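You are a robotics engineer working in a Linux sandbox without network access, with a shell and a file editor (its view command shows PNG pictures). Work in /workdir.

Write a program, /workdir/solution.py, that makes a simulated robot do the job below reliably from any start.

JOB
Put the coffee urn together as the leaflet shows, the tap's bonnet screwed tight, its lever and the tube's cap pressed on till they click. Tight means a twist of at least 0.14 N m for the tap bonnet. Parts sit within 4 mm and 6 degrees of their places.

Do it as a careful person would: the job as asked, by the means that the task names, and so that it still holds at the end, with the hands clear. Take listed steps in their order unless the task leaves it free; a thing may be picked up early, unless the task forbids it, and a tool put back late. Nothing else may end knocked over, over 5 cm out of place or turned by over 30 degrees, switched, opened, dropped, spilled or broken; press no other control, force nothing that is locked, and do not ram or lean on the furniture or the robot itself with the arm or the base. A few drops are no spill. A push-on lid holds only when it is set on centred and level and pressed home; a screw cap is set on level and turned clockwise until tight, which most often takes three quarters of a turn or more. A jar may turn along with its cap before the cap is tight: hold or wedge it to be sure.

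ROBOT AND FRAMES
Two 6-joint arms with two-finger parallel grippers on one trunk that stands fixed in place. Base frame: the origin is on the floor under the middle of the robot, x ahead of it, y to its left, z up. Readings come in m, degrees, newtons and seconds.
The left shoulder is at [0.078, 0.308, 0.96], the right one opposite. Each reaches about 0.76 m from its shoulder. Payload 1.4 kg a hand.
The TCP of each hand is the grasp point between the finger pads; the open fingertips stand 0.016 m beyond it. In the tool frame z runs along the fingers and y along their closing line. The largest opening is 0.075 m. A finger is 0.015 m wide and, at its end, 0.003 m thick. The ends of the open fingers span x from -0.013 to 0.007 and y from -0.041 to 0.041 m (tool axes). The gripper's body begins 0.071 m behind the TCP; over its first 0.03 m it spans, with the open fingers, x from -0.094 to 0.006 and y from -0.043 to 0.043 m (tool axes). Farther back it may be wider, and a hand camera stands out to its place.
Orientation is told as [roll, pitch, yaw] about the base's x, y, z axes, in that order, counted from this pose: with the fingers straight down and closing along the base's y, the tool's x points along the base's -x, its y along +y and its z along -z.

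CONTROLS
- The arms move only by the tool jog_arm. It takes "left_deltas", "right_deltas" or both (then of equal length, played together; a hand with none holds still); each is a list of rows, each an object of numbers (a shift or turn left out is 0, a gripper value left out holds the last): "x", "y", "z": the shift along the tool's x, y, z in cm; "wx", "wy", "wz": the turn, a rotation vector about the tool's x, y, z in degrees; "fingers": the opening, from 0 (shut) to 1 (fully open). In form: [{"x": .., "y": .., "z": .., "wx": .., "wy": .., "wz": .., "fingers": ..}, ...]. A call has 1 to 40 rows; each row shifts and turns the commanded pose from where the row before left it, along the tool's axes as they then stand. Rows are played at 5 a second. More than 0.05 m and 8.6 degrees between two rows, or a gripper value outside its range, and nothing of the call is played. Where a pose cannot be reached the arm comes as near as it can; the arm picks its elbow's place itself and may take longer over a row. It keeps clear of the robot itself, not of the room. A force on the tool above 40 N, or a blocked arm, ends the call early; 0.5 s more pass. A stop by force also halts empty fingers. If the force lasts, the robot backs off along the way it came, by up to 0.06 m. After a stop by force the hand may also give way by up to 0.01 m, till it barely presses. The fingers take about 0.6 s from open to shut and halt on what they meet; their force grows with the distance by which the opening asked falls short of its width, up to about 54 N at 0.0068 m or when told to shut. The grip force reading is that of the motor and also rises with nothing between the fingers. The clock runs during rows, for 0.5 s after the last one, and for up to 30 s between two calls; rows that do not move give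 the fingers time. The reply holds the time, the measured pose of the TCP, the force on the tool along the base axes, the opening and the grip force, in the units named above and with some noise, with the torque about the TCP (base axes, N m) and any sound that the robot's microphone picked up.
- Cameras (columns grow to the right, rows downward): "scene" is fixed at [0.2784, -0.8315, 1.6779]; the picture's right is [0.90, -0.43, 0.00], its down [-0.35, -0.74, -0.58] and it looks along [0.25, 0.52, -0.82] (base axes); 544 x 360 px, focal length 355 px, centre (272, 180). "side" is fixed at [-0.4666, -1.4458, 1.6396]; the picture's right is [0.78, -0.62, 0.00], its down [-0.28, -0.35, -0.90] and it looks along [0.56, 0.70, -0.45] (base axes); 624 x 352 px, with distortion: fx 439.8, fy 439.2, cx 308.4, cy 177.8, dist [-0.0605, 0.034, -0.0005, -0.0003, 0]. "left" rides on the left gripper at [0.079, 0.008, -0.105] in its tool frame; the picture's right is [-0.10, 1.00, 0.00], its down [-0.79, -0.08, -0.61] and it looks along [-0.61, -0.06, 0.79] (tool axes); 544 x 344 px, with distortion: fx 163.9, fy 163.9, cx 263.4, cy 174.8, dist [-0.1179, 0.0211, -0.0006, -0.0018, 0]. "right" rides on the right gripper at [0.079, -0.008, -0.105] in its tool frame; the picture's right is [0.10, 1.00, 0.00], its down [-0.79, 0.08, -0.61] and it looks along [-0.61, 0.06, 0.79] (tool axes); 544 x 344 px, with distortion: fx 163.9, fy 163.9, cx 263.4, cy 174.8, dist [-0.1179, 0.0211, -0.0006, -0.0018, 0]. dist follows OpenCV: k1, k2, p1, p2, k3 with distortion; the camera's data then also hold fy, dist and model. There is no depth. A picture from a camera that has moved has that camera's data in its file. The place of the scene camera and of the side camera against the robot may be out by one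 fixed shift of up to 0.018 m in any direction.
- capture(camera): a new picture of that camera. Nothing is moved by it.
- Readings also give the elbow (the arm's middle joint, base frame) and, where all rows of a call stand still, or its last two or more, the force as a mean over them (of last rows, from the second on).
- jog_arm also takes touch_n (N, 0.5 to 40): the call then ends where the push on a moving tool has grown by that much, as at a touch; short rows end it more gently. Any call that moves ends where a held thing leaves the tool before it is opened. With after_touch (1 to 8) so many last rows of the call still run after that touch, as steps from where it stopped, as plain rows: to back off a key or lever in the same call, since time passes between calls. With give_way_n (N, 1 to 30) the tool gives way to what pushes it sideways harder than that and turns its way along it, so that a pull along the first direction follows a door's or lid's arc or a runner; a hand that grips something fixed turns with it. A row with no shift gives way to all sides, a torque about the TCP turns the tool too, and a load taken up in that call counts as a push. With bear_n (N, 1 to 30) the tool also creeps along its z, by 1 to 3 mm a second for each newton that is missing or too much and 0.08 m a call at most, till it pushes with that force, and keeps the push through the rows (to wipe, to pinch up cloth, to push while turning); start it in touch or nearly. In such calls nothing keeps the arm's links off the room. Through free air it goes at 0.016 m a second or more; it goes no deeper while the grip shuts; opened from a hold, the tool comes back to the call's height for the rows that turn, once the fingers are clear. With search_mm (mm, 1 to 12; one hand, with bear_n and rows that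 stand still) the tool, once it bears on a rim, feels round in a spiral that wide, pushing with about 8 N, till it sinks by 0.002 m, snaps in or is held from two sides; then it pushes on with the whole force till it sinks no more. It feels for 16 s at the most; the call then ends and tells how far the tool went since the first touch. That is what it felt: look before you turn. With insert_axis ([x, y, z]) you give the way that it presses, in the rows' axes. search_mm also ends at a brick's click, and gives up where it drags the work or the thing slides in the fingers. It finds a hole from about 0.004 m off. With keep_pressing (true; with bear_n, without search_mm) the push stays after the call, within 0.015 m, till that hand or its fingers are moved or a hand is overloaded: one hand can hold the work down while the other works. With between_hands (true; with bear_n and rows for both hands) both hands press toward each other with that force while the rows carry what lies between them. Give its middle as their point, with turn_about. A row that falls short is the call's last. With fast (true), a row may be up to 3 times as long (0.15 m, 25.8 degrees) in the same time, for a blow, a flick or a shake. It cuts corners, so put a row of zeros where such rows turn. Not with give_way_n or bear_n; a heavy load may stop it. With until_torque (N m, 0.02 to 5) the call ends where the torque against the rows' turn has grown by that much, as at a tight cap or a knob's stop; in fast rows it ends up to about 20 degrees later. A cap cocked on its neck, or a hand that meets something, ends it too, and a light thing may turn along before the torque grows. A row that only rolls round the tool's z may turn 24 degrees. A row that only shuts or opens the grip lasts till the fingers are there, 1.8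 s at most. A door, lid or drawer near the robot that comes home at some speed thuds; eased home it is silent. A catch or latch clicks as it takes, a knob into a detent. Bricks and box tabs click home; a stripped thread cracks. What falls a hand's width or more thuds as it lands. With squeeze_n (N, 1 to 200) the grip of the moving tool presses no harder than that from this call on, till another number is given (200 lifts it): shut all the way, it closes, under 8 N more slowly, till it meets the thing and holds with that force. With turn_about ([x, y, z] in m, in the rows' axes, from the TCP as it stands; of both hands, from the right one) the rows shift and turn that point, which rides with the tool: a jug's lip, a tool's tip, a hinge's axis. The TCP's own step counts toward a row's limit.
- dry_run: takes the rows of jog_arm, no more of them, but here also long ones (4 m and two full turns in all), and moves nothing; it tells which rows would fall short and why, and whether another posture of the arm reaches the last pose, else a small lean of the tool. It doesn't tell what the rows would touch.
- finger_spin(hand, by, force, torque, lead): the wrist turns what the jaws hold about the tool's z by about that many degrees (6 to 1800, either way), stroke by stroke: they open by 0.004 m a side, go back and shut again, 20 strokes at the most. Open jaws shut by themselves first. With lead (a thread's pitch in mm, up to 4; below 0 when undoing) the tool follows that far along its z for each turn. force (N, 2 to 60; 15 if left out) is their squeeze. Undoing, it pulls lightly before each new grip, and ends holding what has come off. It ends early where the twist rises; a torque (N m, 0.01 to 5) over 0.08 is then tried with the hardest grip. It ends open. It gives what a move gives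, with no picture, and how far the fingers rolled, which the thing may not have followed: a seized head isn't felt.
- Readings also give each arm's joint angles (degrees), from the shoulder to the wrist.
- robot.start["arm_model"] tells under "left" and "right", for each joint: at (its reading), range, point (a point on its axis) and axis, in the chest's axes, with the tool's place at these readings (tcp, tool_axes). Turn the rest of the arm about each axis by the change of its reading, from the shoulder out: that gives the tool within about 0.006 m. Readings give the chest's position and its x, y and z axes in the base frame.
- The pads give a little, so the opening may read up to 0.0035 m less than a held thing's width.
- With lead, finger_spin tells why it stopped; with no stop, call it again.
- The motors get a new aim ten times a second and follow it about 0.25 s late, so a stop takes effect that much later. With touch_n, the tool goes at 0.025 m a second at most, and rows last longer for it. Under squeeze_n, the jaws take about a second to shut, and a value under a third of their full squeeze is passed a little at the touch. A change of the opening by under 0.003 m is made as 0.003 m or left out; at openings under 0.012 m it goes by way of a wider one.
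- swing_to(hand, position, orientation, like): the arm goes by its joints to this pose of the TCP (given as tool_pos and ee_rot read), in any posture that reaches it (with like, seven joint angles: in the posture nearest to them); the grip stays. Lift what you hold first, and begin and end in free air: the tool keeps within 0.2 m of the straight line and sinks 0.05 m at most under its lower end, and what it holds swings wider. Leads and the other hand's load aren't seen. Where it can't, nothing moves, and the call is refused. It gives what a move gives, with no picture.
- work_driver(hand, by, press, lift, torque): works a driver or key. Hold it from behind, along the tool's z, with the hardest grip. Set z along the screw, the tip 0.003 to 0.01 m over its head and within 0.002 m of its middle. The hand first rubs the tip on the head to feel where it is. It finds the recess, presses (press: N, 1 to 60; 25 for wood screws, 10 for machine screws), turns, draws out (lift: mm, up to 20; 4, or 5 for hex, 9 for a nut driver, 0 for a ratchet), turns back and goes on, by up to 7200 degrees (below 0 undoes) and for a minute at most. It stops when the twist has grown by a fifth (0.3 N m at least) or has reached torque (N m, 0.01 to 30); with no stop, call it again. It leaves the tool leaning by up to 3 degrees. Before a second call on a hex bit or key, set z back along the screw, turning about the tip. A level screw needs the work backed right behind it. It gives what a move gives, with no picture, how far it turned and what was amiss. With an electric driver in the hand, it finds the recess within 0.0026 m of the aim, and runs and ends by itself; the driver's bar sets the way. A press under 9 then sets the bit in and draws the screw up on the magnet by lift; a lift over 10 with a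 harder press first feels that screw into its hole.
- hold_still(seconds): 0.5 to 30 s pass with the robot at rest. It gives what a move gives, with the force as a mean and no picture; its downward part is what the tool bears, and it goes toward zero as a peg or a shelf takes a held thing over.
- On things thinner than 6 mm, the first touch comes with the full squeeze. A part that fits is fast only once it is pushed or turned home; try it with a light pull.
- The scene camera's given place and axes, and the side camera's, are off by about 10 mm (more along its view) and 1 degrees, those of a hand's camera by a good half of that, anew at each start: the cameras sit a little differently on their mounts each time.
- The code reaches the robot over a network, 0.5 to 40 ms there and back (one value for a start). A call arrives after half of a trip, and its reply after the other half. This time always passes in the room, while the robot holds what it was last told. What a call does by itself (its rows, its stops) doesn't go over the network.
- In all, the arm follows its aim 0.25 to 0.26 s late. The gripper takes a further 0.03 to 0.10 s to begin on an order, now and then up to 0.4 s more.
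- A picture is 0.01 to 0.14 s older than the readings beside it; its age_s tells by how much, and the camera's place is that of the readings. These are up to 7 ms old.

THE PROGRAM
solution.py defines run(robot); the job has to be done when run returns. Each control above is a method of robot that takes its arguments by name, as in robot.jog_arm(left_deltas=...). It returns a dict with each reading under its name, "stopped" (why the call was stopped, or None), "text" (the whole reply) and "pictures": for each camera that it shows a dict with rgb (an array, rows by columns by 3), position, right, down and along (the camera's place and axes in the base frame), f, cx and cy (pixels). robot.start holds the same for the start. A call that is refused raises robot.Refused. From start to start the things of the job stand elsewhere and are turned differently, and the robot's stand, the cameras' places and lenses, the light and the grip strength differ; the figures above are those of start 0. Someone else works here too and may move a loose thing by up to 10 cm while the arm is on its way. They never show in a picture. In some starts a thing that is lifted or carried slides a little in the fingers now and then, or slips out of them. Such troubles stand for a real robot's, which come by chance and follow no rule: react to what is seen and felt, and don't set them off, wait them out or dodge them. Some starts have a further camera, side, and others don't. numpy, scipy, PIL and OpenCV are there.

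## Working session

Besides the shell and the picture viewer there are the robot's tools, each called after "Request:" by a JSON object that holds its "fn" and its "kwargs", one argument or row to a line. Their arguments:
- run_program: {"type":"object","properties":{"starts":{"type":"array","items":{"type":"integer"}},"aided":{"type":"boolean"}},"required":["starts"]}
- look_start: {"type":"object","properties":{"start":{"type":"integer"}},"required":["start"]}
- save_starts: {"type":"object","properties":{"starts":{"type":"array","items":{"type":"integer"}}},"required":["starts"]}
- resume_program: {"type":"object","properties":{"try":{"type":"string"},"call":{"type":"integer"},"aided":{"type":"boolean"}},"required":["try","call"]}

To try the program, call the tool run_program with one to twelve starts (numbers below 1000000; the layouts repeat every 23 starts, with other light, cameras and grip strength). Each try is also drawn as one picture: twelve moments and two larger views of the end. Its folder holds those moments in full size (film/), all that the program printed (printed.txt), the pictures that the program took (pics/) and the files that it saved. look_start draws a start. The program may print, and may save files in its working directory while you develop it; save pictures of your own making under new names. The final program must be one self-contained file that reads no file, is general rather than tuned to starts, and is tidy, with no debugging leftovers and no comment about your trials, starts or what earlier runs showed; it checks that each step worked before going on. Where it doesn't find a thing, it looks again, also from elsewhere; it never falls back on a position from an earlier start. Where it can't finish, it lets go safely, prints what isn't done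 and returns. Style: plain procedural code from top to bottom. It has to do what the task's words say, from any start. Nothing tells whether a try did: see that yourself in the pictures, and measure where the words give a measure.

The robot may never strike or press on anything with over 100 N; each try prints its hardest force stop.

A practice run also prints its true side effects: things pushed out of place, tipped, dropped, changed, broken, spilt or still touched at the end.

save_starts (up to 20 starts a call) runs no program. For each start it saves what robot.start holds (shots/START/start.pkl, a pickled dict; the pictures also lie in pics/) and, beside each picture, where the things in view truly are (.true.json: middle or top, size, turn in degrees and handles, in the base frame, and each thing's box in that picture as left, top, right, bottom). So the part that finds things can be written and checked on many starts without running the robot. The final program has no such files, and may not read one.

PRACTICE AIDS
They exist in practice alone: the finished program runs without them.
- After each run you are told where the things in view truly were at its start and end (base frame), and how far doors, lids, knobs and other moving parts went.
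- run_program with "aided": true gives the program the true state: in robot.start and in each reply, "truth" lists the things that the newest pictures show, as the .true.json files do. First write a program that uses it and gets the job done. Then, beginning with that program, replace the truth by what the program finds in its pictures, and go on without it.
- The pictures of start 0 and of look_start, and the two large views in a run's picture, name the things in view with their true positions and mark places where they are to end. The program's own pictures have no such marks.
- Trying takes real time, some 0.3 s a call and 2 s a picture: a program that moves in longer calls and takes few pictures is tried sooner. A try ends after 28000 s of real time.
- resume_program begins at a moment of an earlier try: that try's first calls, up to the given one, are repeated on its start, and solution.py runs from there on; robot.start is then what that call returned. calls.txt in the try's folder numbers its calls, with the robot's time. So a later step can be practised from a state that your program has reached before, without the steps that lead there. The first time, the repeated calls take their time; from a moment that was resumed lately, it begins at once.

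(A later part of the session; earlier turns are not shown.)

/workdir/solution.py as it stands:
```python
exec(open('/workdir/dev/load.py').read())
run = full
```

```bash
cd /workdir && cat src/f_survey.py
```

```text
# ---------------------------------------------------------------- looking round

def station(hand, outward):
    """Joint angles high above all things, from which the hand's camera looks down over the table."""
    tool = shift(*shoulder(hand)) @ turn("z", SIDE[hand] * outward) @ shift(0.29, 0, 0.15) @ pointing(0, 24)
    return joints_for(hand, tool)


def park(hand, outward):
    """Go to this station, or to the nearest one that has room for the hand's load."""
    q = station(hand, outward + np.array([0, 15, -15, 30, -30, 45, -45, 60, 75]))
    travel(hand, q[np.argmax(np.minimum(clearance(hand, q, room(arm=OTHER[hand]), tool_balls(hand)), 0.03))])


def look_round(outward_angles):
    """Pictures from both hands, each at these stations."""
    pictures = []
    for hand in SIDE:
        if hand not in HELD:
            set_fingers(hand, 0.014)
        park(hand, outward_angles[-1])
    for hand in SIDE:
        for outward in outward_angles:
            park(hand, outward)
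            pictures.append(photograph(hand))
    return pictures


def viewpoints(hand, point, distance):
    """Joint angles, clear of everything, from which the hand's camera sees the point from this far; and the camera's places."""
    tools = pointing(np.arange(0.0, 360, 15), np.arange(-10.0, 61, 10)[:, None]).reshape(-1, 4, 4)
    camera = POSE[f"{hand} camera"]
    tools[:, :3, 3] = point - carry(tools @ camera, distance * unit(np.array([[0, -0.45, 1]])))[:, 0]
    q, eyes, solids = aim(hand, tools), (tools @ camera)[:, :3, 3], room(arm=OTHER[hand])
    usable = (slack(q) > 3) & (eyes[:, 2] > point[2] + 0.2 * distance) & ~hidden(solids, point + 0.02 * UP, eyes)
    usable[usable] = clearance(hand, q[usable], solids, tool_balls(hand)) > 0.03
    return q[usable], eyes[usable]


def look_about(point):
    """Pictures of a place from near by, from several sides."""
    pictures, taken = [], np.array([[0.0, 0.0, 9.0]])
    for hand in [hand for hand in SIDE if hand not in HELD]:
        park(OTHER[hand], 45)
        q, eyes = viewpoints(hand, point, 0.3)
        for _ in range(min(2, len(q))):
            k = np.argmax(np.minimum(length(eyes[:, None] - taken).min(1), 0.2) + 0.5 * eyes[:, 2] - length(q - angles(hand)) / 2000)
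            travel(hand, q[k], 0.03)
            pictures.append(photograph(hand))
            taken = np.r_[taken, eyes[k:k + 1]]
    return pictures


def nearest_first(pictures, name):
    def distance(picture):
        recall(picture)
        return length(relative(picture["camera"], name)[0][:3, 3])
    return sorted(pictures, key=distance)


def agreement(name, pose, covariance, pictures, solids):
    """How well the thing would agree with the nearest pictures if it stood about at this pose."""
    kept, shares = keep_beliefs(), []
    believe(name, pose, covariance)
    for picture in nearest_first(pictures, name):
        recall(picture)
        found = trial(picture, name, solids) if len(shares) < 4 else None
        shares += [found["share"]] if found else []
    restore_beliefs(kept)
    return (sum(shares) + 0.3) / (len(shares) + 0.6)


def confirm(names, pictures, solids=None):
    """Correct the filter by these things, taking the clearest views first. Gives for each camera the shares of the edges that agree."""
    def clearness(view):
        recall(view[0])
        found = trial(*view, solids)
        return (found["share"] - SEEN) * np.sqrt(found["count"]) if found else -np.inf

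    shares = {picture["camera"]: [] for picture in pictures}
    for picture, name in sorted([(picture, name) for picture in pictures for name in names], key=clearness, reverse=True):
        recall(picture)
        shares[picture["camera"]].append(observe(picture, name, solids))
    return shares


def realign(hand, pictures):
    """Learn an arm's errors anew from the things on the table."""
    names = [name for name in SEARCH if sure(name) and ON[name] is None]
    doubt_the_arm(hand)
    for name in names:
        add_doubt(name, doubt(3, 0, 0, 0, POSE[name]))
    confirm(names, [picture for picture in pictures if ON[picture["camera"]] == hand])


def urn_yaw(pictures):
    """By how much the urn has to be turned for its tap and handles to agree best with the pictures."""
    yaws, merit = np.arange(0.0, 360, 3), np.zeros(120)
    samples = edge_samples(SHAPES[URN][len(URN_BODY):], 0.007)
    for picture in pictures:
        recall(picture)
        poses = relative(picture["camera"], URN)[0] @ turn("z", yaws)
        scores, shows, _ = edge_scores(picture, samples, poses, 2)
        for k in np.flatnonzero(shows.any(1)):
            merit[k] += ((scores[k] - 0.15) * shows[k] * unhidden(picture, URN, samples, poses[k])).sum()
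    return yaws[merit.argmax()]


def loaded_board():
    return SHAPES[BOARD] + [solid for name, pose in ON_BOARD.items() if ON.get(name, BOARD) == BOARD for solid in placed(SHAPES[name], pose)]


# How a thing is sought: the grid's step, how far two pictures may differ about its place (m), the turns to try,
# and the share of its edges that must agree.
SEARCH = {URN: (0.012, 0.036, [0.0], 0.6), SPREADER: (0.008, 0.016, [0.0], 0.7), LID: (0.008, 0.016, [0.0], 0.7), BASKET: (0.006, 0.012, [0.0], 0.62),
          LEAFLET: (0.025, 0.0, np.arange(-150.0, 20, 7), 0.68), BOARD: (0.014, 0.014, np.arange(0.0, 360, 10), 0.6),
          STEM: (0.006, 0.006, [0.0], 0.6), CAP: (0.005, 0.005, [0.0], 0.78), BONNET: (0.005, 0.005, [0.0], 0.78)}


def find(name, pictures):
    step, blur, yaws, enough = SEARCH[name]
    solids = {URN: URN_BODY, BOARD: loaded_board()}.get(name, SHAPES[name])
    candidates = seek(name, pictures, URN_BASE if name == URN else solids, step, yaws, blur)
    if name in POSE:
        candidates.append(upright(pose_of(name)))
    covariance = doubt(1000 * (blur + step / 2), 0.3, 0.1, (yaws[1] - yaws[0]) * 0.6 if len(yaws) > 1 else 0)
    merits = [agreement(name, pose, covariance, pictures, solids) for pose in candidates]
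    if max(merits, default=0) > enough - 0.02 * NOW["setbacks"]:
        believe(name, candidates[int(np.argmax(merits))], covariance)
        shares = confirm([name], pictures, solids)
        if name == URN:
            believe(URN, POSE[URN] @ turn("z", urn_yaw(pictures)), doubt(5, 0.3, 0.1, 4))
            shares = confirm([URN], pictures)
        if name == BOARD:
            for part in [part for part in ON_BOARD if part not in ON]:
                believe(part, ON_BOARD[part], doubt(0.7, 0.3, 0.5, 2 * (part == LEVER)), BOARD)
        ASTRAY.discard(name)
        for hand in SIDE if name in (URN, SPREADER, LID, BOARD) else ():
            own = np.array(shares[f"{hand} camera"])
            if (own < ABSENT).sum() >= max(2, (own >= SEEN).sum()):
                realign(hand, pictures)
    take_readings(NOW["reading"])


# How a part may come to rest: the lean of its axis, and its turn about that axis.
ASKEW, PROPPED = ([(lean, 0) for lean in range(2, most, 2)] for most in (30, 90))
RESTS = {PLUNGER: [(99, 0), (90, 0)], SPRING: [(90, 0)], BONNET: [(90, 0)], LEVER: [(98, 0), (90, 90)], CAP: [(90, 0)],
         GLASS: [(90, 0)] * 20 + PROPPED, STEM: [(97, 0)] * 20 + PROPPED, BASKET: ASKEW, SPREADER: ASKEW, LID: ASKEW}


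def over(name, points):
    """Which of the points lie over the body of the urn or of the board."""
    x, y, _ = np.abs(carry(inverse(pose_of(name)), points)).T
    half_x, half_y, _, radius, _ = SHAPES[name][0]["size"]
    return (x < half_x) & (y < half_y) & (np.hypot(x, y) < radius)


def rest(name, lean, spin):
    """The pose of a part that rests so on the spot below its middle."""
    pose = turn("y", lean) @ turn("z", spin) @ shift(z=-HEIGHT[name] / 2)
    return shift(z=-carry(pose, SKINS[name])[:, 2].min()) @ pose


def believe_resting(name, pose):
    believe(name, pose, doubt(4, 0.3, 0.1, 4 * (lies(pose) or name == LEVER), pose))


def resting(name, place, spread, count):
    """Random poses in which a part may have come to rest round this place: on the table, the board or the urn."""
    rests = [rest(name, *way) for way in [(0, 0)] * min(len(RESTS[name]), 4) + RESTS[name]]
    spots = standing(*place[:2], RANDOM.uniform(0, 360, count)) @ standing(RANDOM.exponential(spread, count), 0, RANDOM.uniform(0, 360, count), 0)
    if sure(BOARD):
        spots[:, 2, 3] += over(BOARD, spots[:, :3, 3]) * RANDOM.choice([HEIGHT[BOARD], ON_BOARD.get(name, shift())[2, 3]], count)
    if sure(URN) and name in INNER:
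        spots[:, 2, 3] += over(URN, spots[:, :3, 3]) * (SEATS[name][0][2, 3] + RANDOM.uniform(-15, SEATS[name][1] + 20, count) / 1000)
    return spots @ RANDOM.choice(rests, count)


def likeliest(name, pictures, poses, step):
    """The few unlike ones among these poses, within reach, that agree best with the pictures."""
    poses = poses[np.min([length(poses[:, :2, 3] - shoulder(hand)[:2]) for hand in SIDE], 0) < 0.85]
    total, ends = 0, carry(poses, np.outer([0, max(HEIGHT[name], 0.06)], UP))
    for picture in pictures:
        recall(picture)
        total = total + likeness(unexplained(picture, (URN,) + INNER if name in INNER else (BOARD,)), SHAPES[name], poses, step)
    merit, best = total[0] / (total[1] + 1.5), []
    for _ in range(6):
        best.append(poses[merit.argmax()])
        merit[length(ends - ends[merit.argmax()]).max(1) < 5 * step] = -1
    return best


def settle(name, pose, pictures):
    """Believe a part to rest about at this pose and fit it to the nearest pictures. Gives the share of its edges that then agree,
    and none if it would be inside another thing."""
    level = pose[2, 3] < TABLE + 0.05 and (lies(pose) or pose[2, 2] > 0.9999)
    believe_resting(name, pose) if level else believe(name, pose, doubt(3, 3, 3, 0))
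    used, shares = [], []
    for picture in nearest_first(pictures, name):
        recall(picture)
        used += [picture] if len(used) < 5 and observe(picture, name) >= 0 else []
    for picture in used:
        recall(picture)
        shares += [found["share"] for found in [trial(picture, name)] if found]
    if level and np.mean(distances(room({name: None}), carry(shift(z=0.005) @ POSE[name], SKINS[name])) < 0) > 0.2:
        return 0.0
    return (sum(shares) + 0.1) / (len(shares) + 0.4) + 0.03 * level


def recover(name, pictures):
    """Seek a part that was lost, however it may lie now: first far round its last place, then from close by."""
    last = [pose_of(name)] + [pose_of(URN) @ SEATS[name][0] @ shift(z=(name in FASTENED) * SEATS[name][2] / 1000)] * int(off_seat(name)[0] < 20)
    best, middle = last[0], np.array([[0, 0, HEIGHT[name] / 2]])
    for spread, count, step in ((0.1, 120000, 0.006), (0.008, 20000, 0.003)):
        place = carry(best, middle)
        pictures += look_about(np.r_[place[0, :2], TABLE + 0.02 + 0.24 * over(URN, place)])
        candidates = last + [best] + likeliest(name, pictures[-11:], resting(name, place[0], spread, count), step)
        merits = []
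        for pose in candidates:
            kept = keep_beliefs()
            merits.append(settle(name, pose, pictures))
            restore_beliefs(kept)
        best = candidates[int(np.argmax(merits))]
        take_readings(NOW["reading"])
    if max(merits) > 0.68 - 0.02 * NOW["setbacks"]:
        settle(name, best, pictures)
        ASTRAY.discard(name)
        take_readings(NOW["reading"])


def search(pictures=(), doubted=()):
    """Find what is astray, the large things first: they also show how the cameras truly look. Look again from elsewhere
    if need be. A thing that is only doubted stays where it was unless it is found at another place."""
    pictures = list(pictures)
    ASTRAY.update(doubted)
    for stations in ([-40, 0, 45], [-20, 20, 70], [-50, -10, 35]):
        if ASTRAY:
            pictures += look_round(stations) + [photograph("scene")]
            lost = [name for name in GRIPS if name in ASTRAY and name in POSE and name not in doubted]
            for name in [name for name in SEARCH if name in ASTRAY and name not in lost]:
                find(name, pictures)
            ASTRAY.difference_update(doubted)
            for name in lost:
                recover(name, pictures)
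    ASTRAY.discard(LEAFLET)


def survey():
    pictures = [prepare(hand, NOW["robot"].start["pictures"][hand]) for hand in SIDE]
    for picture, hand in zip(pictures, SIDE):
        observe(picture, hand)
        mask_the_hand(picture)
    ASTRAY.update(SEARCH)
    search(pictures)


def note_the_table():
    """The table is known to be there between the things that stand on it."""
    points = np.concatenate([carry(pose, SKINS[name]) for name, pose in placed_things().items()])
    NOW["table"] = ConvexHull(points[points[:, 2] < TABLE + 0.03, :2]).equations


def on_table(points):
    """How far within the table's known part the points lie."""
    return -(points[..., :2] @ NOW["table"][:, :2].T + NOW["table"][:, 2]).max(-1)


def slipping(name, down, across, degrees):
    """The covariance of a thing that may slide (mm) and swivel between the pads."""
    gravity = np.r_[pose_of(ON[name])[2, :3] * [1, 0, 1], 0, 0, 0] * down / 1000
    to_thing = adjoint(inverse(POSE[name]) @ shift(z=GRIPS[name][2] / 1000))
    return to_thing @ (np.diag([across / 1000, 0, across / 1000, 0, np.radians(degrees), 0]) ** 2 + np.outer(gravity, gravity)) @ to_thing.T


def watch_load(picture, name):
    """Follow a thing between the pads. It may have slid down, and perhaps swivelled, which only the long things show well."""
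    add_doubt(name, doubt(0.1, 0.1, 0.1, 0) + slipping(name, 0.2, 0.1, 0.4))
    below = {LEVER: -1, BONNET: 0.4, CAP: 0.4, BASKET: 0.6, SPREADER: 0.6, LID: 0.6}.get(name, 0.85)
    moves = [(slipping(name, 5, 0.3, 0.7), 0.85), (slipping(name, 5, 0.5, 4), below), (slipping(name, 5, 2, 12), below)]
    return np.nan if name == SPRING else observe(picture, name, IN_HAND.get(name), moves)


def look(hand, *first):
    """Take a picture with the hand's camera and correct the filter by all that it shows, these things first.
    Gives for each thing the share of its edges that agree."""
    picture, shares = photograph(hand), {}
    in_sight = [name for name in SHAPES if sure(name) and name != LEAFLET and (ON[name] != URN or name in (BONNET, LEVER, GLASS, CAP))]
    for name in dict.fromkeys(list(first) + in_sight):
        solids = UP_CLOSE.get(name) if length(relative(hand, name)[0][:3, 3]) < 0.2 else None
        moves = [(doubt(3, 0, 0, 2) if name == URN else doubt(8, 0, 0, 0, POSE[name]), 0.85)] * (name in first and ON[name] is None)
        shares[name] = watch_load(picture, name) if ON[name] == hand else observe(picture, name, solids, moves)
    return shares


def lose(name):
    ASTRAY.add(name)
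    raise Trouble(f"the {name} is not where it was")


def expect(hand, name):
    """Less is asked of the urn: it mirrors what is round it."""
    if not look(hand, name)[name] >= (0.75 * SEEN if name == URN else SEEN):
        lose(name)


def sight(hand, name, point, toward, enough):
    """Make sure of a thing by a look or two at this point of it, on the way toward these joint angles. False if it is not there."""
    (q, eyes), shares = viewpoints(hand, point, 0.28), []
    while len(q) and len(shares) < 2 and not any(share >= enough for share in shares):
        k = np.argmin(length(q - toward))
        travel(hand, q[k])
        shares.append(look(hand, name)[name])
        q, eyes = (v[length(eyes - eyes[k]) > 0.1] for v in (q, eyes))
    return not (shares and all(share < enough for share in shares))


def take_stock():
    """Go up and look over the table; seek anew what is not where it was."""
    for hand in SIDE:
        park(hand, 0)
    left, right = look("left"), look("right")
    doubted = {name for name in left if ON[name] is None and POSE[name][2, 3] < TABLE + 0.005 and np.fmax(left[name], right[name]) < SEEN}
    search(doubted=doubted | {ON[name] for name in ASTRAY if ON.get(name) == BOARD})
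    if not sure(URN):
        raise Trouble("the urn is not found")
    if "table" not in NOW:
        note_the_table()
```

```bash
cd /workdir; diff -r src /tmp/src_055 && echo same; cat dev/tools.py | cut -c1-220 | head -120; cat dev/build.sh dev/stub.sh; ls /tmp/mv_*.pkl; cat /tmp/l13.py | head -30
```

```text
same
# ---- development helpers (exec'd after the source parts)
import pickle, time
np.set_printoptions(precision=4, suppress=True, linewidth=170)
LOG, SHOTS, TRUTH = [], [], {}
_call = call
def note_truth(r):
    t = r.get('truth')
    if t:
        for x in (t if isinstance(t, list) else t['things']): TRUTH[x['name']] = x
def call(control, **k):
    r = _call(control, **k); note_truth(r)
    LOG.append((len(LOG) + 1, control, k, {a: b for a, b in r.items() if a != 'pictures'}))
    if control == 'capture':
        p = dict(r['pictures'][k['camera']])
        p.update(cam=k['camera'], n=len(LOG), tag=NOW.get('tag', ''), read={a: b for a, b in NOW['reading'].items() if a not in ('pictures', 'truth', 'text', 'arm_model')}, truth=dict(TRUTH), held=dict(HELD), on=dict(ON)
        SHOTS.append(p)
    return r
def shot(cam, tag=''):
    NOW['tag'] = tag; return call('capture', camera=cam)['pictures'][cam]
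def true_pose(t):
    c = np.array(t['centre'], float); y = t['yaw']
    if t['name'] == URN:
        y -= 90; c[:2] -= 0.04184 * np.array([np.cos(np.radians(y)), np.sin(np.radians(y))])
    return standing(c[0], c[1], y, t['foot_top_z'][0])
def use_truth():
    for n, t in TRUTH.items():
        if n in SHAPES and n not in HELD.values(): believe(n, true_pose(t), doubt(0.5, 0.2, 0.1, 0.5))
def show(hand, tag=''):
    r = NOW['reading']
    extra = [l for l in r['text'].split('\n') if not l.startswith(('left_', 'right_', 'chest', 'time', 'left joints', 'right joints'))]
    print(len(LOG), tag, 't', r['time'], 'p', reading(hand, 'tool_pos'), 'F', r.get(hand + '_mean force', r[hand + '_ft_force']), 'T', r[hand + '_torque'], 'w', r[hand + '_gripper_width'], r[hand + '_gripper_force'], (r[
def tr(n):
    t = TRUTH[n]; print('   truth', n, true_pose(t)[:3, 3], 'yaw', t['yaw'], 'tilt', t.get('tilt'), t['foot_top_z'])
def experiment(robot, main):
    begin(robot); note_truth(robot.start)
    try: main()
    finally: pickle.dump(dict(log=LOG, shots=SHOTS, start=dict(robot.start)), open('data.pkl', 'wb'))
CAM0 = {h: np.array(m) for h, m in dict(
    left=[[-0.10, -0.79, -0.61, 0.0794], [1.0, -0.08, -0.06, 0.0068], [0, -0.61, 0.79, -0.1034], [0, 0, 0, 1]],
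    right=[[0.10, -0.79, -0.61, 0.080], [1.0, 0.08, 0.06, -0.0067], [0, -0.61, 0.79, -0.105], [0, 0, 0, 1]]).items()}
def rand_view(hand, target, dist, margin=0.035, pitch=(-15, 65), down=(0, 90), n=3000, spread=0.5):
    "a random free pose from which the target is in the clear part of the picture"
    R = RANDOM
    ax = pointing(bearing(target - shoulder(hand)) + R.uniform(-110, 110, n), R.uniform(*pitch, n), R.normal(0, 18, n))
    d = unit(np.c_[R.uniform(-spread, spread, n), R.uniform(-0.7, -0.05, n), np.ones(n)]) * R.uniform(*dist, n)[:, None]
    p = carry(CAM0[hand], d); off = np.einsum('nij,nj->ni', ax[:, :3, :3], p)
    look = np.einsum('nij,nj->ni', ax[:, :3, :3], unit(p - CAM0[hand][:3, 3])); el = np.degrees(np.arcsin(-look[:, 2]))
    ax[:, :3, 3] = target - off; q = joints_for(hand, ax)
    ok = (slack(q) > 3) & (el > down[0]) & (el < down[1]); q = q[ok]
    if len(q): q = q[clearance(hand, q, room(hand), tool_balls(hand)) > margin]
    if not len(q): return None
    q = q[:4]; return q[np.argmin(np.abs(q - angles(hand)).max(1))]
def visit(hand, target, dist, tag, **k):
    q = rand_view(hand, np.array(target), dist, **k)
    if q is None: print('no view', tag); return
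    try: travel(hand, q, 0.03)
    except Trouble as e: print(tag, e); return
    jog(hand, [{}]); shot(hand, tag); use_truth()

def draw(picture, names=None, k=2.0, gamma=0.75):
    im = cv2.resize(np.clip((picture['rgb'] / 255.) ** gamma * 255, 0, 255).astype(np.uint8), None, fx=k, fy=k, interpolation=cv2.INTER_CUBIC)
    hand = ON[picture['camera']]
    for n in (names or [n for n in SHAPES if n in POSE] + ([hand] if hand else [])):
        pose = inverse(pose_of(picture['camera'])) @ pose_of(n)
        S_ = finger_edges(picture['width']) if n in SIDE else edge_samples(SHAPES[n], 3 * max(length(pose[:3, 3]), 0.1) / picture['f'])
        P, _, sh = outline(S_, pose)
        if n not in SIDE: sh = edge_scores(picture, S_, pose, 1)[1] & unhidden(picture, n, S_, pose)
        for u in project(picture, carry(pose, P))[sh]: cv2.circle(im, tuple(((u + .5) * k * 16 - 8).astype(int)), 12, (255, 0, 255), -1, cv2.LINE_AA, 4)
    return im
class Fake:
    class Refused(Exception): pass
    def __init__(s, start): s.start = start
def mont(ims, out='/workdir/pics/a.png', cols=3, scale=1.0, labels=None):
    import sys; sys.path.insert(0, '/workdir/dev'); import mont as M; M.mont(ims, out, cols, scale, labels)

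# ---- overlays, checkpoints
import os
VERB = dict(fit=[], on=True, base=0)
_trial = trial
def trial(picture, name, *a, **k):
    f = _trial(picture, name, *a, **k); VERB.setdefault('all', []).append(f); return f
_observe = observe
def observe(picture, name, *a, **k):
    was = POSE[name].copy() if ON.get(name) in SIDE and name in GRIPS else None
    VERB['all'] = []; r = _observe(picture, name, *a, **k); VERB['pic'] = picture; fs = [f for f in VERB['all'] if f]
    if fs:
        f = ([f for f in fs if f['share'] == r] or fs)[0]
        VERB['fit'].append('%s%s%s %.2f/%d/%.0f' % ('' if r >= SEEN else '!', name.split()[-1], '' if f is fs[0] else '~%.2f' % fs[0]['share'], f['share'], f['count'], f['surprise']))
        if was is not None and f is not fs[0]:
            g = shift(z=GRIPS[name][0] / 1000); T = tool_pose(ON[name]); d = turn('z', 90 - bearing(T[:, 1]))[:3, :3] @ T[:3, :3] @ (POSE[name] @ g - was @ g)[:3, 3]
            VERB['fit'][-1] += '{fw %.1f up %.1f sw %.1f}' % (1000 * d[0], 1000 * d[2], np.degrees(Rotation.from_matrix((POSE[name] @ inverse(was))[:3, :3]).as_rotvec()[1]))
    return r
def ncall(): return VERB['base'] + len(LOG)
def note(*a):
    with open('notes.txt', 'a') as f: print(ncall(), '%.0fs' % NOW['reading']['time'], *a, file=f)
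_look = look
def look(hand, *first, **k):
    VERB['fit'].clear(); r = _look(hand, *first, **k)
    os.makedirs('dbg', exist_ok=True); p = VERB['pic']
    cv2.imwrite('dbg/%04d.png' % ncall(), np.vstack([draw(p), cv2.resize(np.clip((p['rgb'] / 255.) ** .75 * 255, 0, 255).astype(np.uint8), None, fx=2, fy=2, interpolation=cv2.INTER_CUBIC)])[..., ::-1])
    extra = ''
    if URN in TRUTH and 'truth' in NOW['reading'] and TRUTH[URN].get('tilt'): extra = 'URN TILT %s' % TRUTH[URN]['tilt']
    if hand in HELD and HELD[hand] in TRUTH and 'truth' in NOW['reading']:
        n = HELD[hand]; t = TRUTH[n]; P = pose_of(n); mid = carry(P, np.array([[0, 0, SKINS[n][:, 2].max() / 2]]))[0]
        extra += '| held err %s tilt est %.1f true %s' % (np.round(1000 * (np.array(t['centre']) - mid), 1), np.degrees(np.arccos(min(1, P[2, 2]))), t.get('tilt'))
    note('look', hand, ' '.join(VERB['fit']), extra); return r
def checkpoint():
    pickle.dump(dict(NOW={a: b for a, b in NOW.items() if a not in ('robot', 'reading')}, POSE=POSE, ON=ON, BENT=BENT, HELD=HELD, TRUTH=TRUTH, ASTRAY=ASTRAY, DROPPED=DROPPED), open('ck%04d.pkl' % ncall(), 'wb'))
def restore(run, n, robot=None):
    d = pickle.load(open(sorted(glob.glob(f'/workdir/runs/{run}*/ck{n:04d}.pkl'))[0], 'rb')); VERB['base'] = n
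    for a, b in d.items(): globals()[a].update(b)
    NOW.setdefault('setbacks', 0)
    if robot is not None:
        NOW['robot'] = robot; take_readings(robot.start); note_truth(robot.start)
def resume(robot, run, n, main):
    restore(run, n, robot)
    try: main()
    finally: pickle.dump(dict(log=LOG, shots=SHOTS, start=dict(robot.start)), open('data.pkl', 'wb'))
import glob
def rel(name, to=None):
#!/bin/bash
cat /workdir/src/*.py > /workdir/solution.py; cd /workdir; python3 -c "import solution" && wc solution.py
#!/bin/bash
printf "exec(open('/workdir/dev/load.py').read())\nrun = full\n" > /workdir/solution.py
/tmp/mv_a.pkl
/tmp/mv_b.pkl
import sys
__name__='x'
exec(open('/workdir/dev/ks.py').read())
_fetch=fetch
def fetch(name):
    if name==LEVER:
        for hand in ['left']:
            pose=pose_of(LEVER);holds=all_holds(LEVER,pose)
            taking,putting=ease_of_taking(hand,LEVER,pose,holds),ease_of_putting(hand,LEVER,holds)
            putting=np.maximum(putting,np.roll(putting,18,1)); taking=np.maximum(taking,np.roll(taking,18,1))
            def rng(m): return ' '.join('%5s'%('%d-%d'%(PITCHES[m[:,k]>0].min(),PITCHES[m[:,k]>0].max()) if (m[:,k]>0).any() else '.') for k in range(18))
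            print('take',rng(taking)); print('put ',rng(putting))
    _fetch(name)
print('    ',' '.join('%5d'%(10*k-90) for k in range(18)))
for s in (13,36,59,82,105,128,151,174):
    begin=_begin; robot=setup(s,1); begin=lambda r:None
    try: run(robot)
    except Exception as e: print(s,repr(e))
    print(s,' '.join(EV).replace('. ',''))
```

```bash
cd /workdir && cat src/c_state.py
```

```text
# ---------------------------------------------------------------- what the program knows
#
# One Kalman filter holds the poses of the things together with the errors of the arms and the cameras. Every
# picture corrects both, so the arms grow more exact as they work.

NOW = {}      # the robot, its newest readings and joint angles, the filter's covariance
POSE = {}     # name -> pose in the axes of what carries it
ON = {}       # name -> the thing or hand that carries it; None for the room
BENT = {}     # "<hand> joints", "<hand> sag" -> six joint errors in degrees
HELD = {}     # hand -> thing
ASTRAY = set()  # the things that are not where POSE has them
DROPPED = set()  # the things that have slipped out of a hand, and may have turned over
SLOTS = list(SHAPES) + ["scene camera"] + [f"{hand} {part}" for hand in SIDE for part in ("base", "joints", "sag", "drift", "camera")]
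SLOT = {name: slice(6 * k, 6 * k + 6) for k, name in enumerate(SLOTS)}


class Trouble(Exception):
    """A step did not work."""


def doubt(across, up, tilt, spin, pose=np.eye(4)):
    """The covariance of a pose from its standard deviations in mm and degrees."""
    axes = np.kron(np.eye(2), pose[:3, :3])
    return axes.T @ np.diag(np.r_[np.array([across, across, up]) / 1000, np.radians([tilt, tilt, spin])] ** 2) @ axes


DRIFT = doubt(0.8, 0.8, 0.15, 0.15)


def set_doubt(name, covariance):
    NOW["doubt"][SLOT[name], :] = NOW["doubt"][:, SLOT[name]] = 0
    NOW["doubt"][SLOT[name], SLOT[name]] = covariance


def add_doubt(name, covariance):
    NOW["doubt"][SLOT[name], SLOT[name]] += covariance


def believe(name, pose, covariance, on=None):
    POSE[name], ON[name] = pose, on
    set_doubt(name, covariance)


def keep_beliefs():
    return dict(POSE), dict(ON), dict(BENT), dict(NOW, doubt=NOW["doubt"].copy())


def restore_beliefs(kept):
    for store, content in zip((POSE, ON, BENT, NOW), kept):
        store.clear()
        store.update(content)


def doubt_the_arm(hand):
    """Know nothing of this arm's errors."""
    POSE[f"{hand} base"], POSE[f"{hand} drift"] = shift(*shoulder(hand)), np.eye(4)
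    BENT[f"{hand} joints"], BENT[f"{hand} sag"] = np.zeros(6), np.zeros(6)
    set_doubt(f"{hand} base", doubt(7, 4, 0.8, 0.3))
    set_doubt(f"{hand} joints", np.diag(np.square([0.7, 0.8, 0.8, 2.5, 2.5, 3.5])))
    set_doubt(f"{hand} sag", np.eye(6) * 0.5 ** 2)
    set_doubt(f"{hand} drift", DRIFT)


def call(control, **arguments):
    try:
        reply = getattr(NOW["robot"], control)(**arguments)
    except NOW["robot"].Refused as refusal:
        raise Trouble(f"{control} was refused: {refusal}")
    if "left_tool_pos" in reply:
        take_readings(reply)
    NOW["clicks"] += any(line.startswith("heard") and ("snap" in line or "click" in line) for line in reply["text"].splitlines())
    return reply


def take_readings(reply):
    NOW["reading"] = reply
    for hand in SIDE:
        q = joints_for(hand, read_tool(hand))
        set_angles(hand, q if q[2] > 30 else np.delete(reading(hand, "joint angles"), 2))


def set_angles(hand, q):
    """The arm stands at q now. What was learnt of its local error fades with the way it has come."""
    keep, slot = np.exp(-length(q - NOW.get(hand, q)) / 40), SLOT[f"{hand} drift"]
    POSE[f"{hand} drift"] = nudge(keep * apart(np.eye(4), POSE[f"{hand} drift"]))
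    NOW["doubt"][slot, :] *= keep
    NOW["doubt"][:, slot] *= keep
    add_doubt(f"{hand} drift", (1 - keep ** 2) * DRIFT)
    NOW[hand] = q


def reading(hand, name):
    return np.array(NOW["reading"][f"{hand}_{name}"], float)


def read_tool(hand):
    roll, pitch, yaw = reading(hand, "ee_rot")
    return shift(*reading(hand, "tool_pos")) @ turn("z", yaw) @ turn("y", pitch) @ turn("x", roll) @ turn("y", 180)


def angles(hand):
    return NOW[hand]


def opening(hand):
    return float(reading(hand, "gripper_width"))


def levers(q):
    """How the six sag figures bend the six joints at angles q."""
    a = np.radians(q)
    upper, fore, wrist = np.sin(a[..., 1]), np.sin(a[..., 1] + a[..., 2]), np.sin(a[..., 1] + a[..., 2] + a[..., 3])
    matrix = np.zeros(a.shape + (6,))
    for k, (joint, lever) in enumerate([(1, upper), (1, fore), (2, fore), (2, wrist), (3, wrist), (4, np.cos(a[..., 4]))]):
        matrix[..., joint, k] = lever
    return matrix


def true_tool(hand, q):
    """Where the tool truly is when the joints read q."""
    bent = q + BENT[f"{hand} joints"] + levers(q) @ BENT[f"{hand} sag"]
    return POSE[f"{hand} base"] @ shift(*-shoulder(hand)) @ links(hand, bent)[3] @ POSE[f"{hand} drift"]


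def tool_pose(hand):
    return true_tool(hand, angles(hand))


def aim(hand, tool):
    """The joint readings at which the tool truly has this pose (one or many); nan where it is too far."""
    q = joints_for(hand, shift(*shoulder(hand)) @ inverse(POSE[f"{hand} base"]) @ tool @ inverse(POSE[f"{hand} drift"])) - BENT[f"{hand} joints"]
    return q - levers(q) @ BENT[f"{hand} sag"]


def as_read(hand, tool):
    """The pose to command so that the tool truly gets this one."""
    q = aim(hand, tool)
    return links(hand, q)[3] if np.isfinite(q).all() else tool @ inverse(tool_pose(hand)) @ read_tool(hand)


def pose_of(name):
    if name is None:
        return np.eye(4)
    return tool_pose(name) if name in SIDE else pose_of(ON[name]) @ POSE[name]


def sure(name):
    return name is None or name in SIDE or name in POSE and name not in ASTRAY and sure(ON[name])


def adjoint(pose):
    matrix = np.kron(np.eye(2), pose[:3, :3])
    matrix[:3, 3:] = np.cross(pose[:3, 3], pose[:3, :3].T).T
    return matrix


def influence(name):
    """How the errors in the filter move this thing, camera or tool, in its own axes."""
    matrix = np.zeros((6, 6 * len(SLOTS)))
    if name in SIDE:
        q, tool = angles(name), tool_pose(name)
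        by_joint = apart(tool, true_tool(name, q + 0.01 * np.eye(6))).T / 0.01
        matrix[:, SLOT[f"{name} base"]] = adjoint(inverse(tool) @ POSE[f"{name} base"])
        matrix[:, SLOT[f"{name} joints"]], matrix[:, SLOT[f"{name} sag"]] = by_joint, by_joint @ levers(q)
        matrix[:, SLOT[f"{name} drift"]] = np.eye(6)
    elif name is not None:
        matrix = adjoint(inverse(POSE[name])) @ influence(ON[name])
        matrix[:, SLOT[name]] += np.eye(6)
    return matrix


def relative(origin, name):
    """The pose of one against the other, and how the errors in the filter move it."""
    pose = inverse(pose_of(origin)) @ pose_of(name)
    return pose, influence(name) - adjoint(inverse(pose)) @ influence(origin)


def hand_over(name, carrier):
    """From now on the thing moves with this hand or thing."""
    change = np.eye(6 * len(SLOTS))
    POSE[name], change[SLOT[name]] = relative(carrier, name)
    ON[name], NOW["doubt"] = carrier, change @ NOW["doubt"] @ change.T


def correct(origin, name, measured, weight, ahead=0.0):
    """Take in a measurement of one against the other, given as a pose and a small step ahead of it.
    The weight is the inverse of its covariance and may be singular."""
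    done = np.zeros(6 * len(SLOTS))
    for _ in range(3):
        pose, matrix = relative(origin, name)
        gain = NOW["doubt"] @ matrix.T @ np.linalg.solve(weight @ matrix @ NOW["doubt"] @ matrix.T + np.eye(6), weight)
        step = gain @ (matrix @ done - apart(measured, pose) + ahead) - done
        done += step
        for key in POSE:
            POSE[key] = POSE[key] @ nudge(step[SLOT[key]])
        for key in BENT:
            BENT[key] = BENT[key] + step[SLOT[key]]
    NOW["doubt"] -= gain @ matrix @ NOW["doubt"]
    NOW["doubt"] = (NOW["doubt"] + NOW["doubt"].T) / 2


def camera_place(picture):
    pose = shift(*picture["position"])
    pose[:3, :3] = Rotation.from_matrix(np.c_[picture["right"], picture["down"], picture["along"]]).as_matrix()
    return pose


def begin(robot):
    for store in (NOW, POSE, ON, BENT, HELD, ASTRAY, DROPPED):
        store.clear()
    NOW.update(robot=robot, clicks=0, doubt=np.zeros((6 * len(SLOTS),) * 2))
    for hand in SIDE:
        doubt_the_arm(hand)
    take_readings(robot.start)
    pictures = robot.start["pictures"]
    for hand in SIDE:
        believe(f"{hand} camera", inverse(read_tool(hand)) @ camera_place(pictures[hand]), doubt(4, 5, 0.6, 0.6), hand)
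    believe("scene camera", camera_place(pictures["scene"]), doubt(13, 18, 1, 1))
```

```bash
cd /workdir && sed -n 120,220p dev/tools.py | cut -c1-260
```

```text
def rel(name, to=None):
    "true place of a thing in the urn's true axes (mm)"
    t = TRUTH[name]; U = true_pose(TRUTH[URN]); c = carry(inverse(U), np.array([t['centre']]))[0]
    return '%s true in urn %s z %s tilt %s yaw %.0f' % (name, np.round(1000 * c[:2], 1), np.round(1000 * (np.array(t['foot_top_z']) - TABLE), 1), t.get('tilt'), wrap(t['yaw'] - TRUTH[URN]['yaw']))
def est(name):
    P = relative(URN, name)[0]; return '%s est in urn %s tilt %.1f' % (name, np.round(1000 * P[:3, 3], 1), np.degrees(np.arccos(min(1, P[2, 2]))))

# ---- step notes
def both(name):
    return (est(name) + ' | ' + rel(name)[len(name) + 1:]) if name in TRUTH and URN in TRUTH and name in POSE else (est(name) if name in POSE and URN in POSE else name)
def state(hand):
    r = NOW['reading']; heard = [l for l in r['text'].split('\n') if l.startswith('heard')]
    return 'F %s w %.1f %s %s' % (r.get(hand + '_ft_force'), 1000 * opening(hand), (r.get('stopped') or '')[:50], heard or '')
def wrap_note(fname, after):
    f = globals()[fname]
    def g(*a, **k):
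        held = dict(HELD); r = f(*a, **k)
        try: after(held, r, *a, **k)
        except Exception as e: note('NOTE FAILED', fname, repr(e))
        return r
    globals()[fname] = g
def urn_note():
    return 'urn est %s %.0f' % (POSE[URN][:2, 3], bearing(POSE[URN][:, 0])) + (' true %s %.0f tilt %s' % (true_pose(TRUTH[URN])[:2, 3], wrap(TRUTH[URN]['yaw'] - 90), TRUTH[URN].get('tilt')) if URN in TRUTH else '')
def report(trouble):
    import traceback
    checkpoint(); note('TROUBLE', str(trouble), [f.name for f in traceback.extract_tb(trouble.__traceback__) if f.name != 'g'][2:], [state(h) for h in SIDE],
                       [(n, TRUTH[n]['centre'], TRUTH[n].get('tilt'), TRUTH[n]['yaw']) for n in ASTRAY if n in TRUTH])
def attempt(step, *arguments):
    try: step(*arguments)
    except (Trouble, ValueError) as trouble:
        print('Setback:', trouble); report(trouble); return False
    return True
if not os.environ.get('KIN'):
    def glided(held, r, hand, goal, *a):
        import inspect
        if any(f.function == 'offer' for f in inspect.stack(0)):
            note('glided', '%.1f %.1f %.1f' % tuple(1000 * turn('z', 90 - bearing(tool_pose(hand)[:, 1]))[:3, :3] @ ((tool_pose(hand) - goal) @ POSE[HELD[hand]])[:3, 3]))
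    wrap_note('glide', glided)
    wrap_note('take', lambda held, r, hand, name, hold: note('TAKEN', hand, 'pitch %.0f' % np.degrees(np.arccos(-hold[2, 2])), both(name), state(hand)))
    wrap_note('lower', lambda held, r, hand, goal: note('lowered', 'left %.1f' % (1000 * (tool_pose(hand) - goal)[2, 3]), both(HELD[hand]) if hand in HELD else '', state(hand)))
    _lower = lower
    def lower(hand, goal):
        n = HELD.get(hand)
        if n in TRUTH and URN in TRUTH and 'truth' in NOW['reading'] and off_seat(n)[0] < 15:
            # the middle of the part against the seat's axis, in the hand's heading: estimated and true
            U = true_pose(TRUTH[URN]); back = turn('z', 90 - bearing(tool_pose(hand)[:, 1]))[:2, :2]
            axis = np.array(TRUTH[PLUNGER]['centre']) if n in ON_TAP[1:] else np.array(TRUTH[GLASS]['centre']) if n == CAP else (U @ SEATS[n][0])[:3, 3]
            mid = carry(pose_of(n), np.array([[0, 0, SKINS[n][:, 2].max() / 2]]))[0]
            note('aligned', n, 'up %.0f' % off_seat(n)[1], 'est %.1f %.1f' % tuple(1000 * back @ (mid - (pose_of(URN) @ SEATS[n][0])[:3, 3])[:2]), 'true %.1f %.1f' % tuple(1000 * back @ (np.array(TRUTH[n]['centre']) - axis)[:2]), 'tilt', TRUTH[n].get('tilt'), 
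        _lower(hand, goal)
    wrap_note('let_go', lambda held, r, hand, carrier: note('LET GO', both(held[hand])))
    wrap_note('seated', lambda held, r, name: note('SEATED', r, np.round(off_seat(name), 1), both(name)))
    wrap_note('haul', lambda held, r, hand, hold, width, path: note('HAULED', hand, width, 'planned', path[-1][:2, 3], '%.0f' % bearing(path[-1][:, 0]), urn_note()))
    wrap_note('press_home', lambda held, r, hand, *a: note('pressed', r, both(HELD[hand]), state(hand)))
    wrap_note('orbit', lambda held, r, hand, name, deg, *a, **k: note('orbit %.0f went %.0f' % (deg, r[0]), r[1], both(name), reading(hand, 'torque')) if deg < 0 else None)
    wrap_note('stroke_lid_near', lambda held, r: note('DRAWN', r, both(LID)))
    _find = find
    def find(name, pictures):
        old = pose_of(name) if name in POSE else None; _find(name, pictures)
        if 'table' in NOW: note('FIND', name, None if old is None else old[:2, 3], '->', (pose_of(name)[:3, 3], round(bearing(pose_of(name)[:, 0]))) if sure(name) else None, 'true', (true_pose(TRUTH[name])[:3, 3], round(bearing(true_pose(TRUTH[name])[:, 0])), 
    _settle = settle
    def settle(name, pose, pictures):
        r = _settle(name, pose, pictures); P = POSE[name]
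        VERB.setdefault('cand', []).append('%.2f(%.3f %.3f %.3f t%.0f b%.0f)' % (r, *carry(P, np.array([[0, 0, SKINS[name][:, 2].max() / 2]]))[0], np.degrees(np.arccos(min(1, P[2, 2]))), bearing(P[:, 2]))); return r
    _recover = recover
    def recover(name, pictures):
        checkpoint(); VERB['cand'] = []; t0 = time.time(); _recover(name, pictures); c = VERB['cand']; t = TRUTH.get(name)
        note('RECOVER', name, sure(name), c[-1] if sure(name) else '', 'others', sorted(set(c))[::-1][:3], 'true', t and (t['centre'], t.get('tilt'), t['yaw']), '%.0fs' % (time.time() - t0))
    wrap_note('put_in', lambda held, r, hand: checkpoint())
    wrap_note('bring_urn_near', lambda held, r, *a: checkpoint())
    wrap_note('survey', lambda held, r: (note('SURVEY', urn_note(), [n for n in SHAPES if n not in POSE]), checkpoint()))
def go_on():
    troubles = 0
    while parts_left() and troubles < 6:
        try: next_step()
        except Trouble as trouble: troubles += 1; report(trouble)
    note('END', parts_left())
    for n in SEATS: note('  final', both(n))
def replay(run, ck, n):
    "offline: the filter of a checkpoint, with the picture of call n"
    d = pickle.load(open(sorted(glob.glob(f'/workdir/runs/{run}*/data.pkl'))[0], 'rb')); restore(run, ck)
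    base = len(open(sorted(glob.glob(f'/workdir/runs/{run}*/calls.txt'))[0]).read().strip().split('\n')) - len(d['log'])
    s = [s for s in d['shots'] if s['n'] + base == n][0]; take_readings(s['read']); TRUTH.update(s['truth'])
    return prepare(s['cam'], s)

_run = run
def full(robot):
    note_truth(robot.start); t0 = time.time()
    try: _run(robot)
    finally:
        note('END', parts_left(), 'real %.0f' % (time.time() - t0))
        for n in SEATS: note('  final', both(n))
        pickle.dump(dict(log=LOG, shots=SHOTS, start=dict(robot.start)), open('data.pkl', 'wb'))

# ---- practice: let parts go on the way, to try the recovery
def start_number(): return int(os.getcwd().split('start')[-1])
def dropping(robot, parts, drops, share=(0.1, 1.0), limit=5):
    global parts_left, put_in
    R = np.random.default_rng(start_number()); todo = list(parts); drops = list(drops); real = put_in
    def parts_left():
        left = [n for n in todo if ON.get(n) != URN]
```

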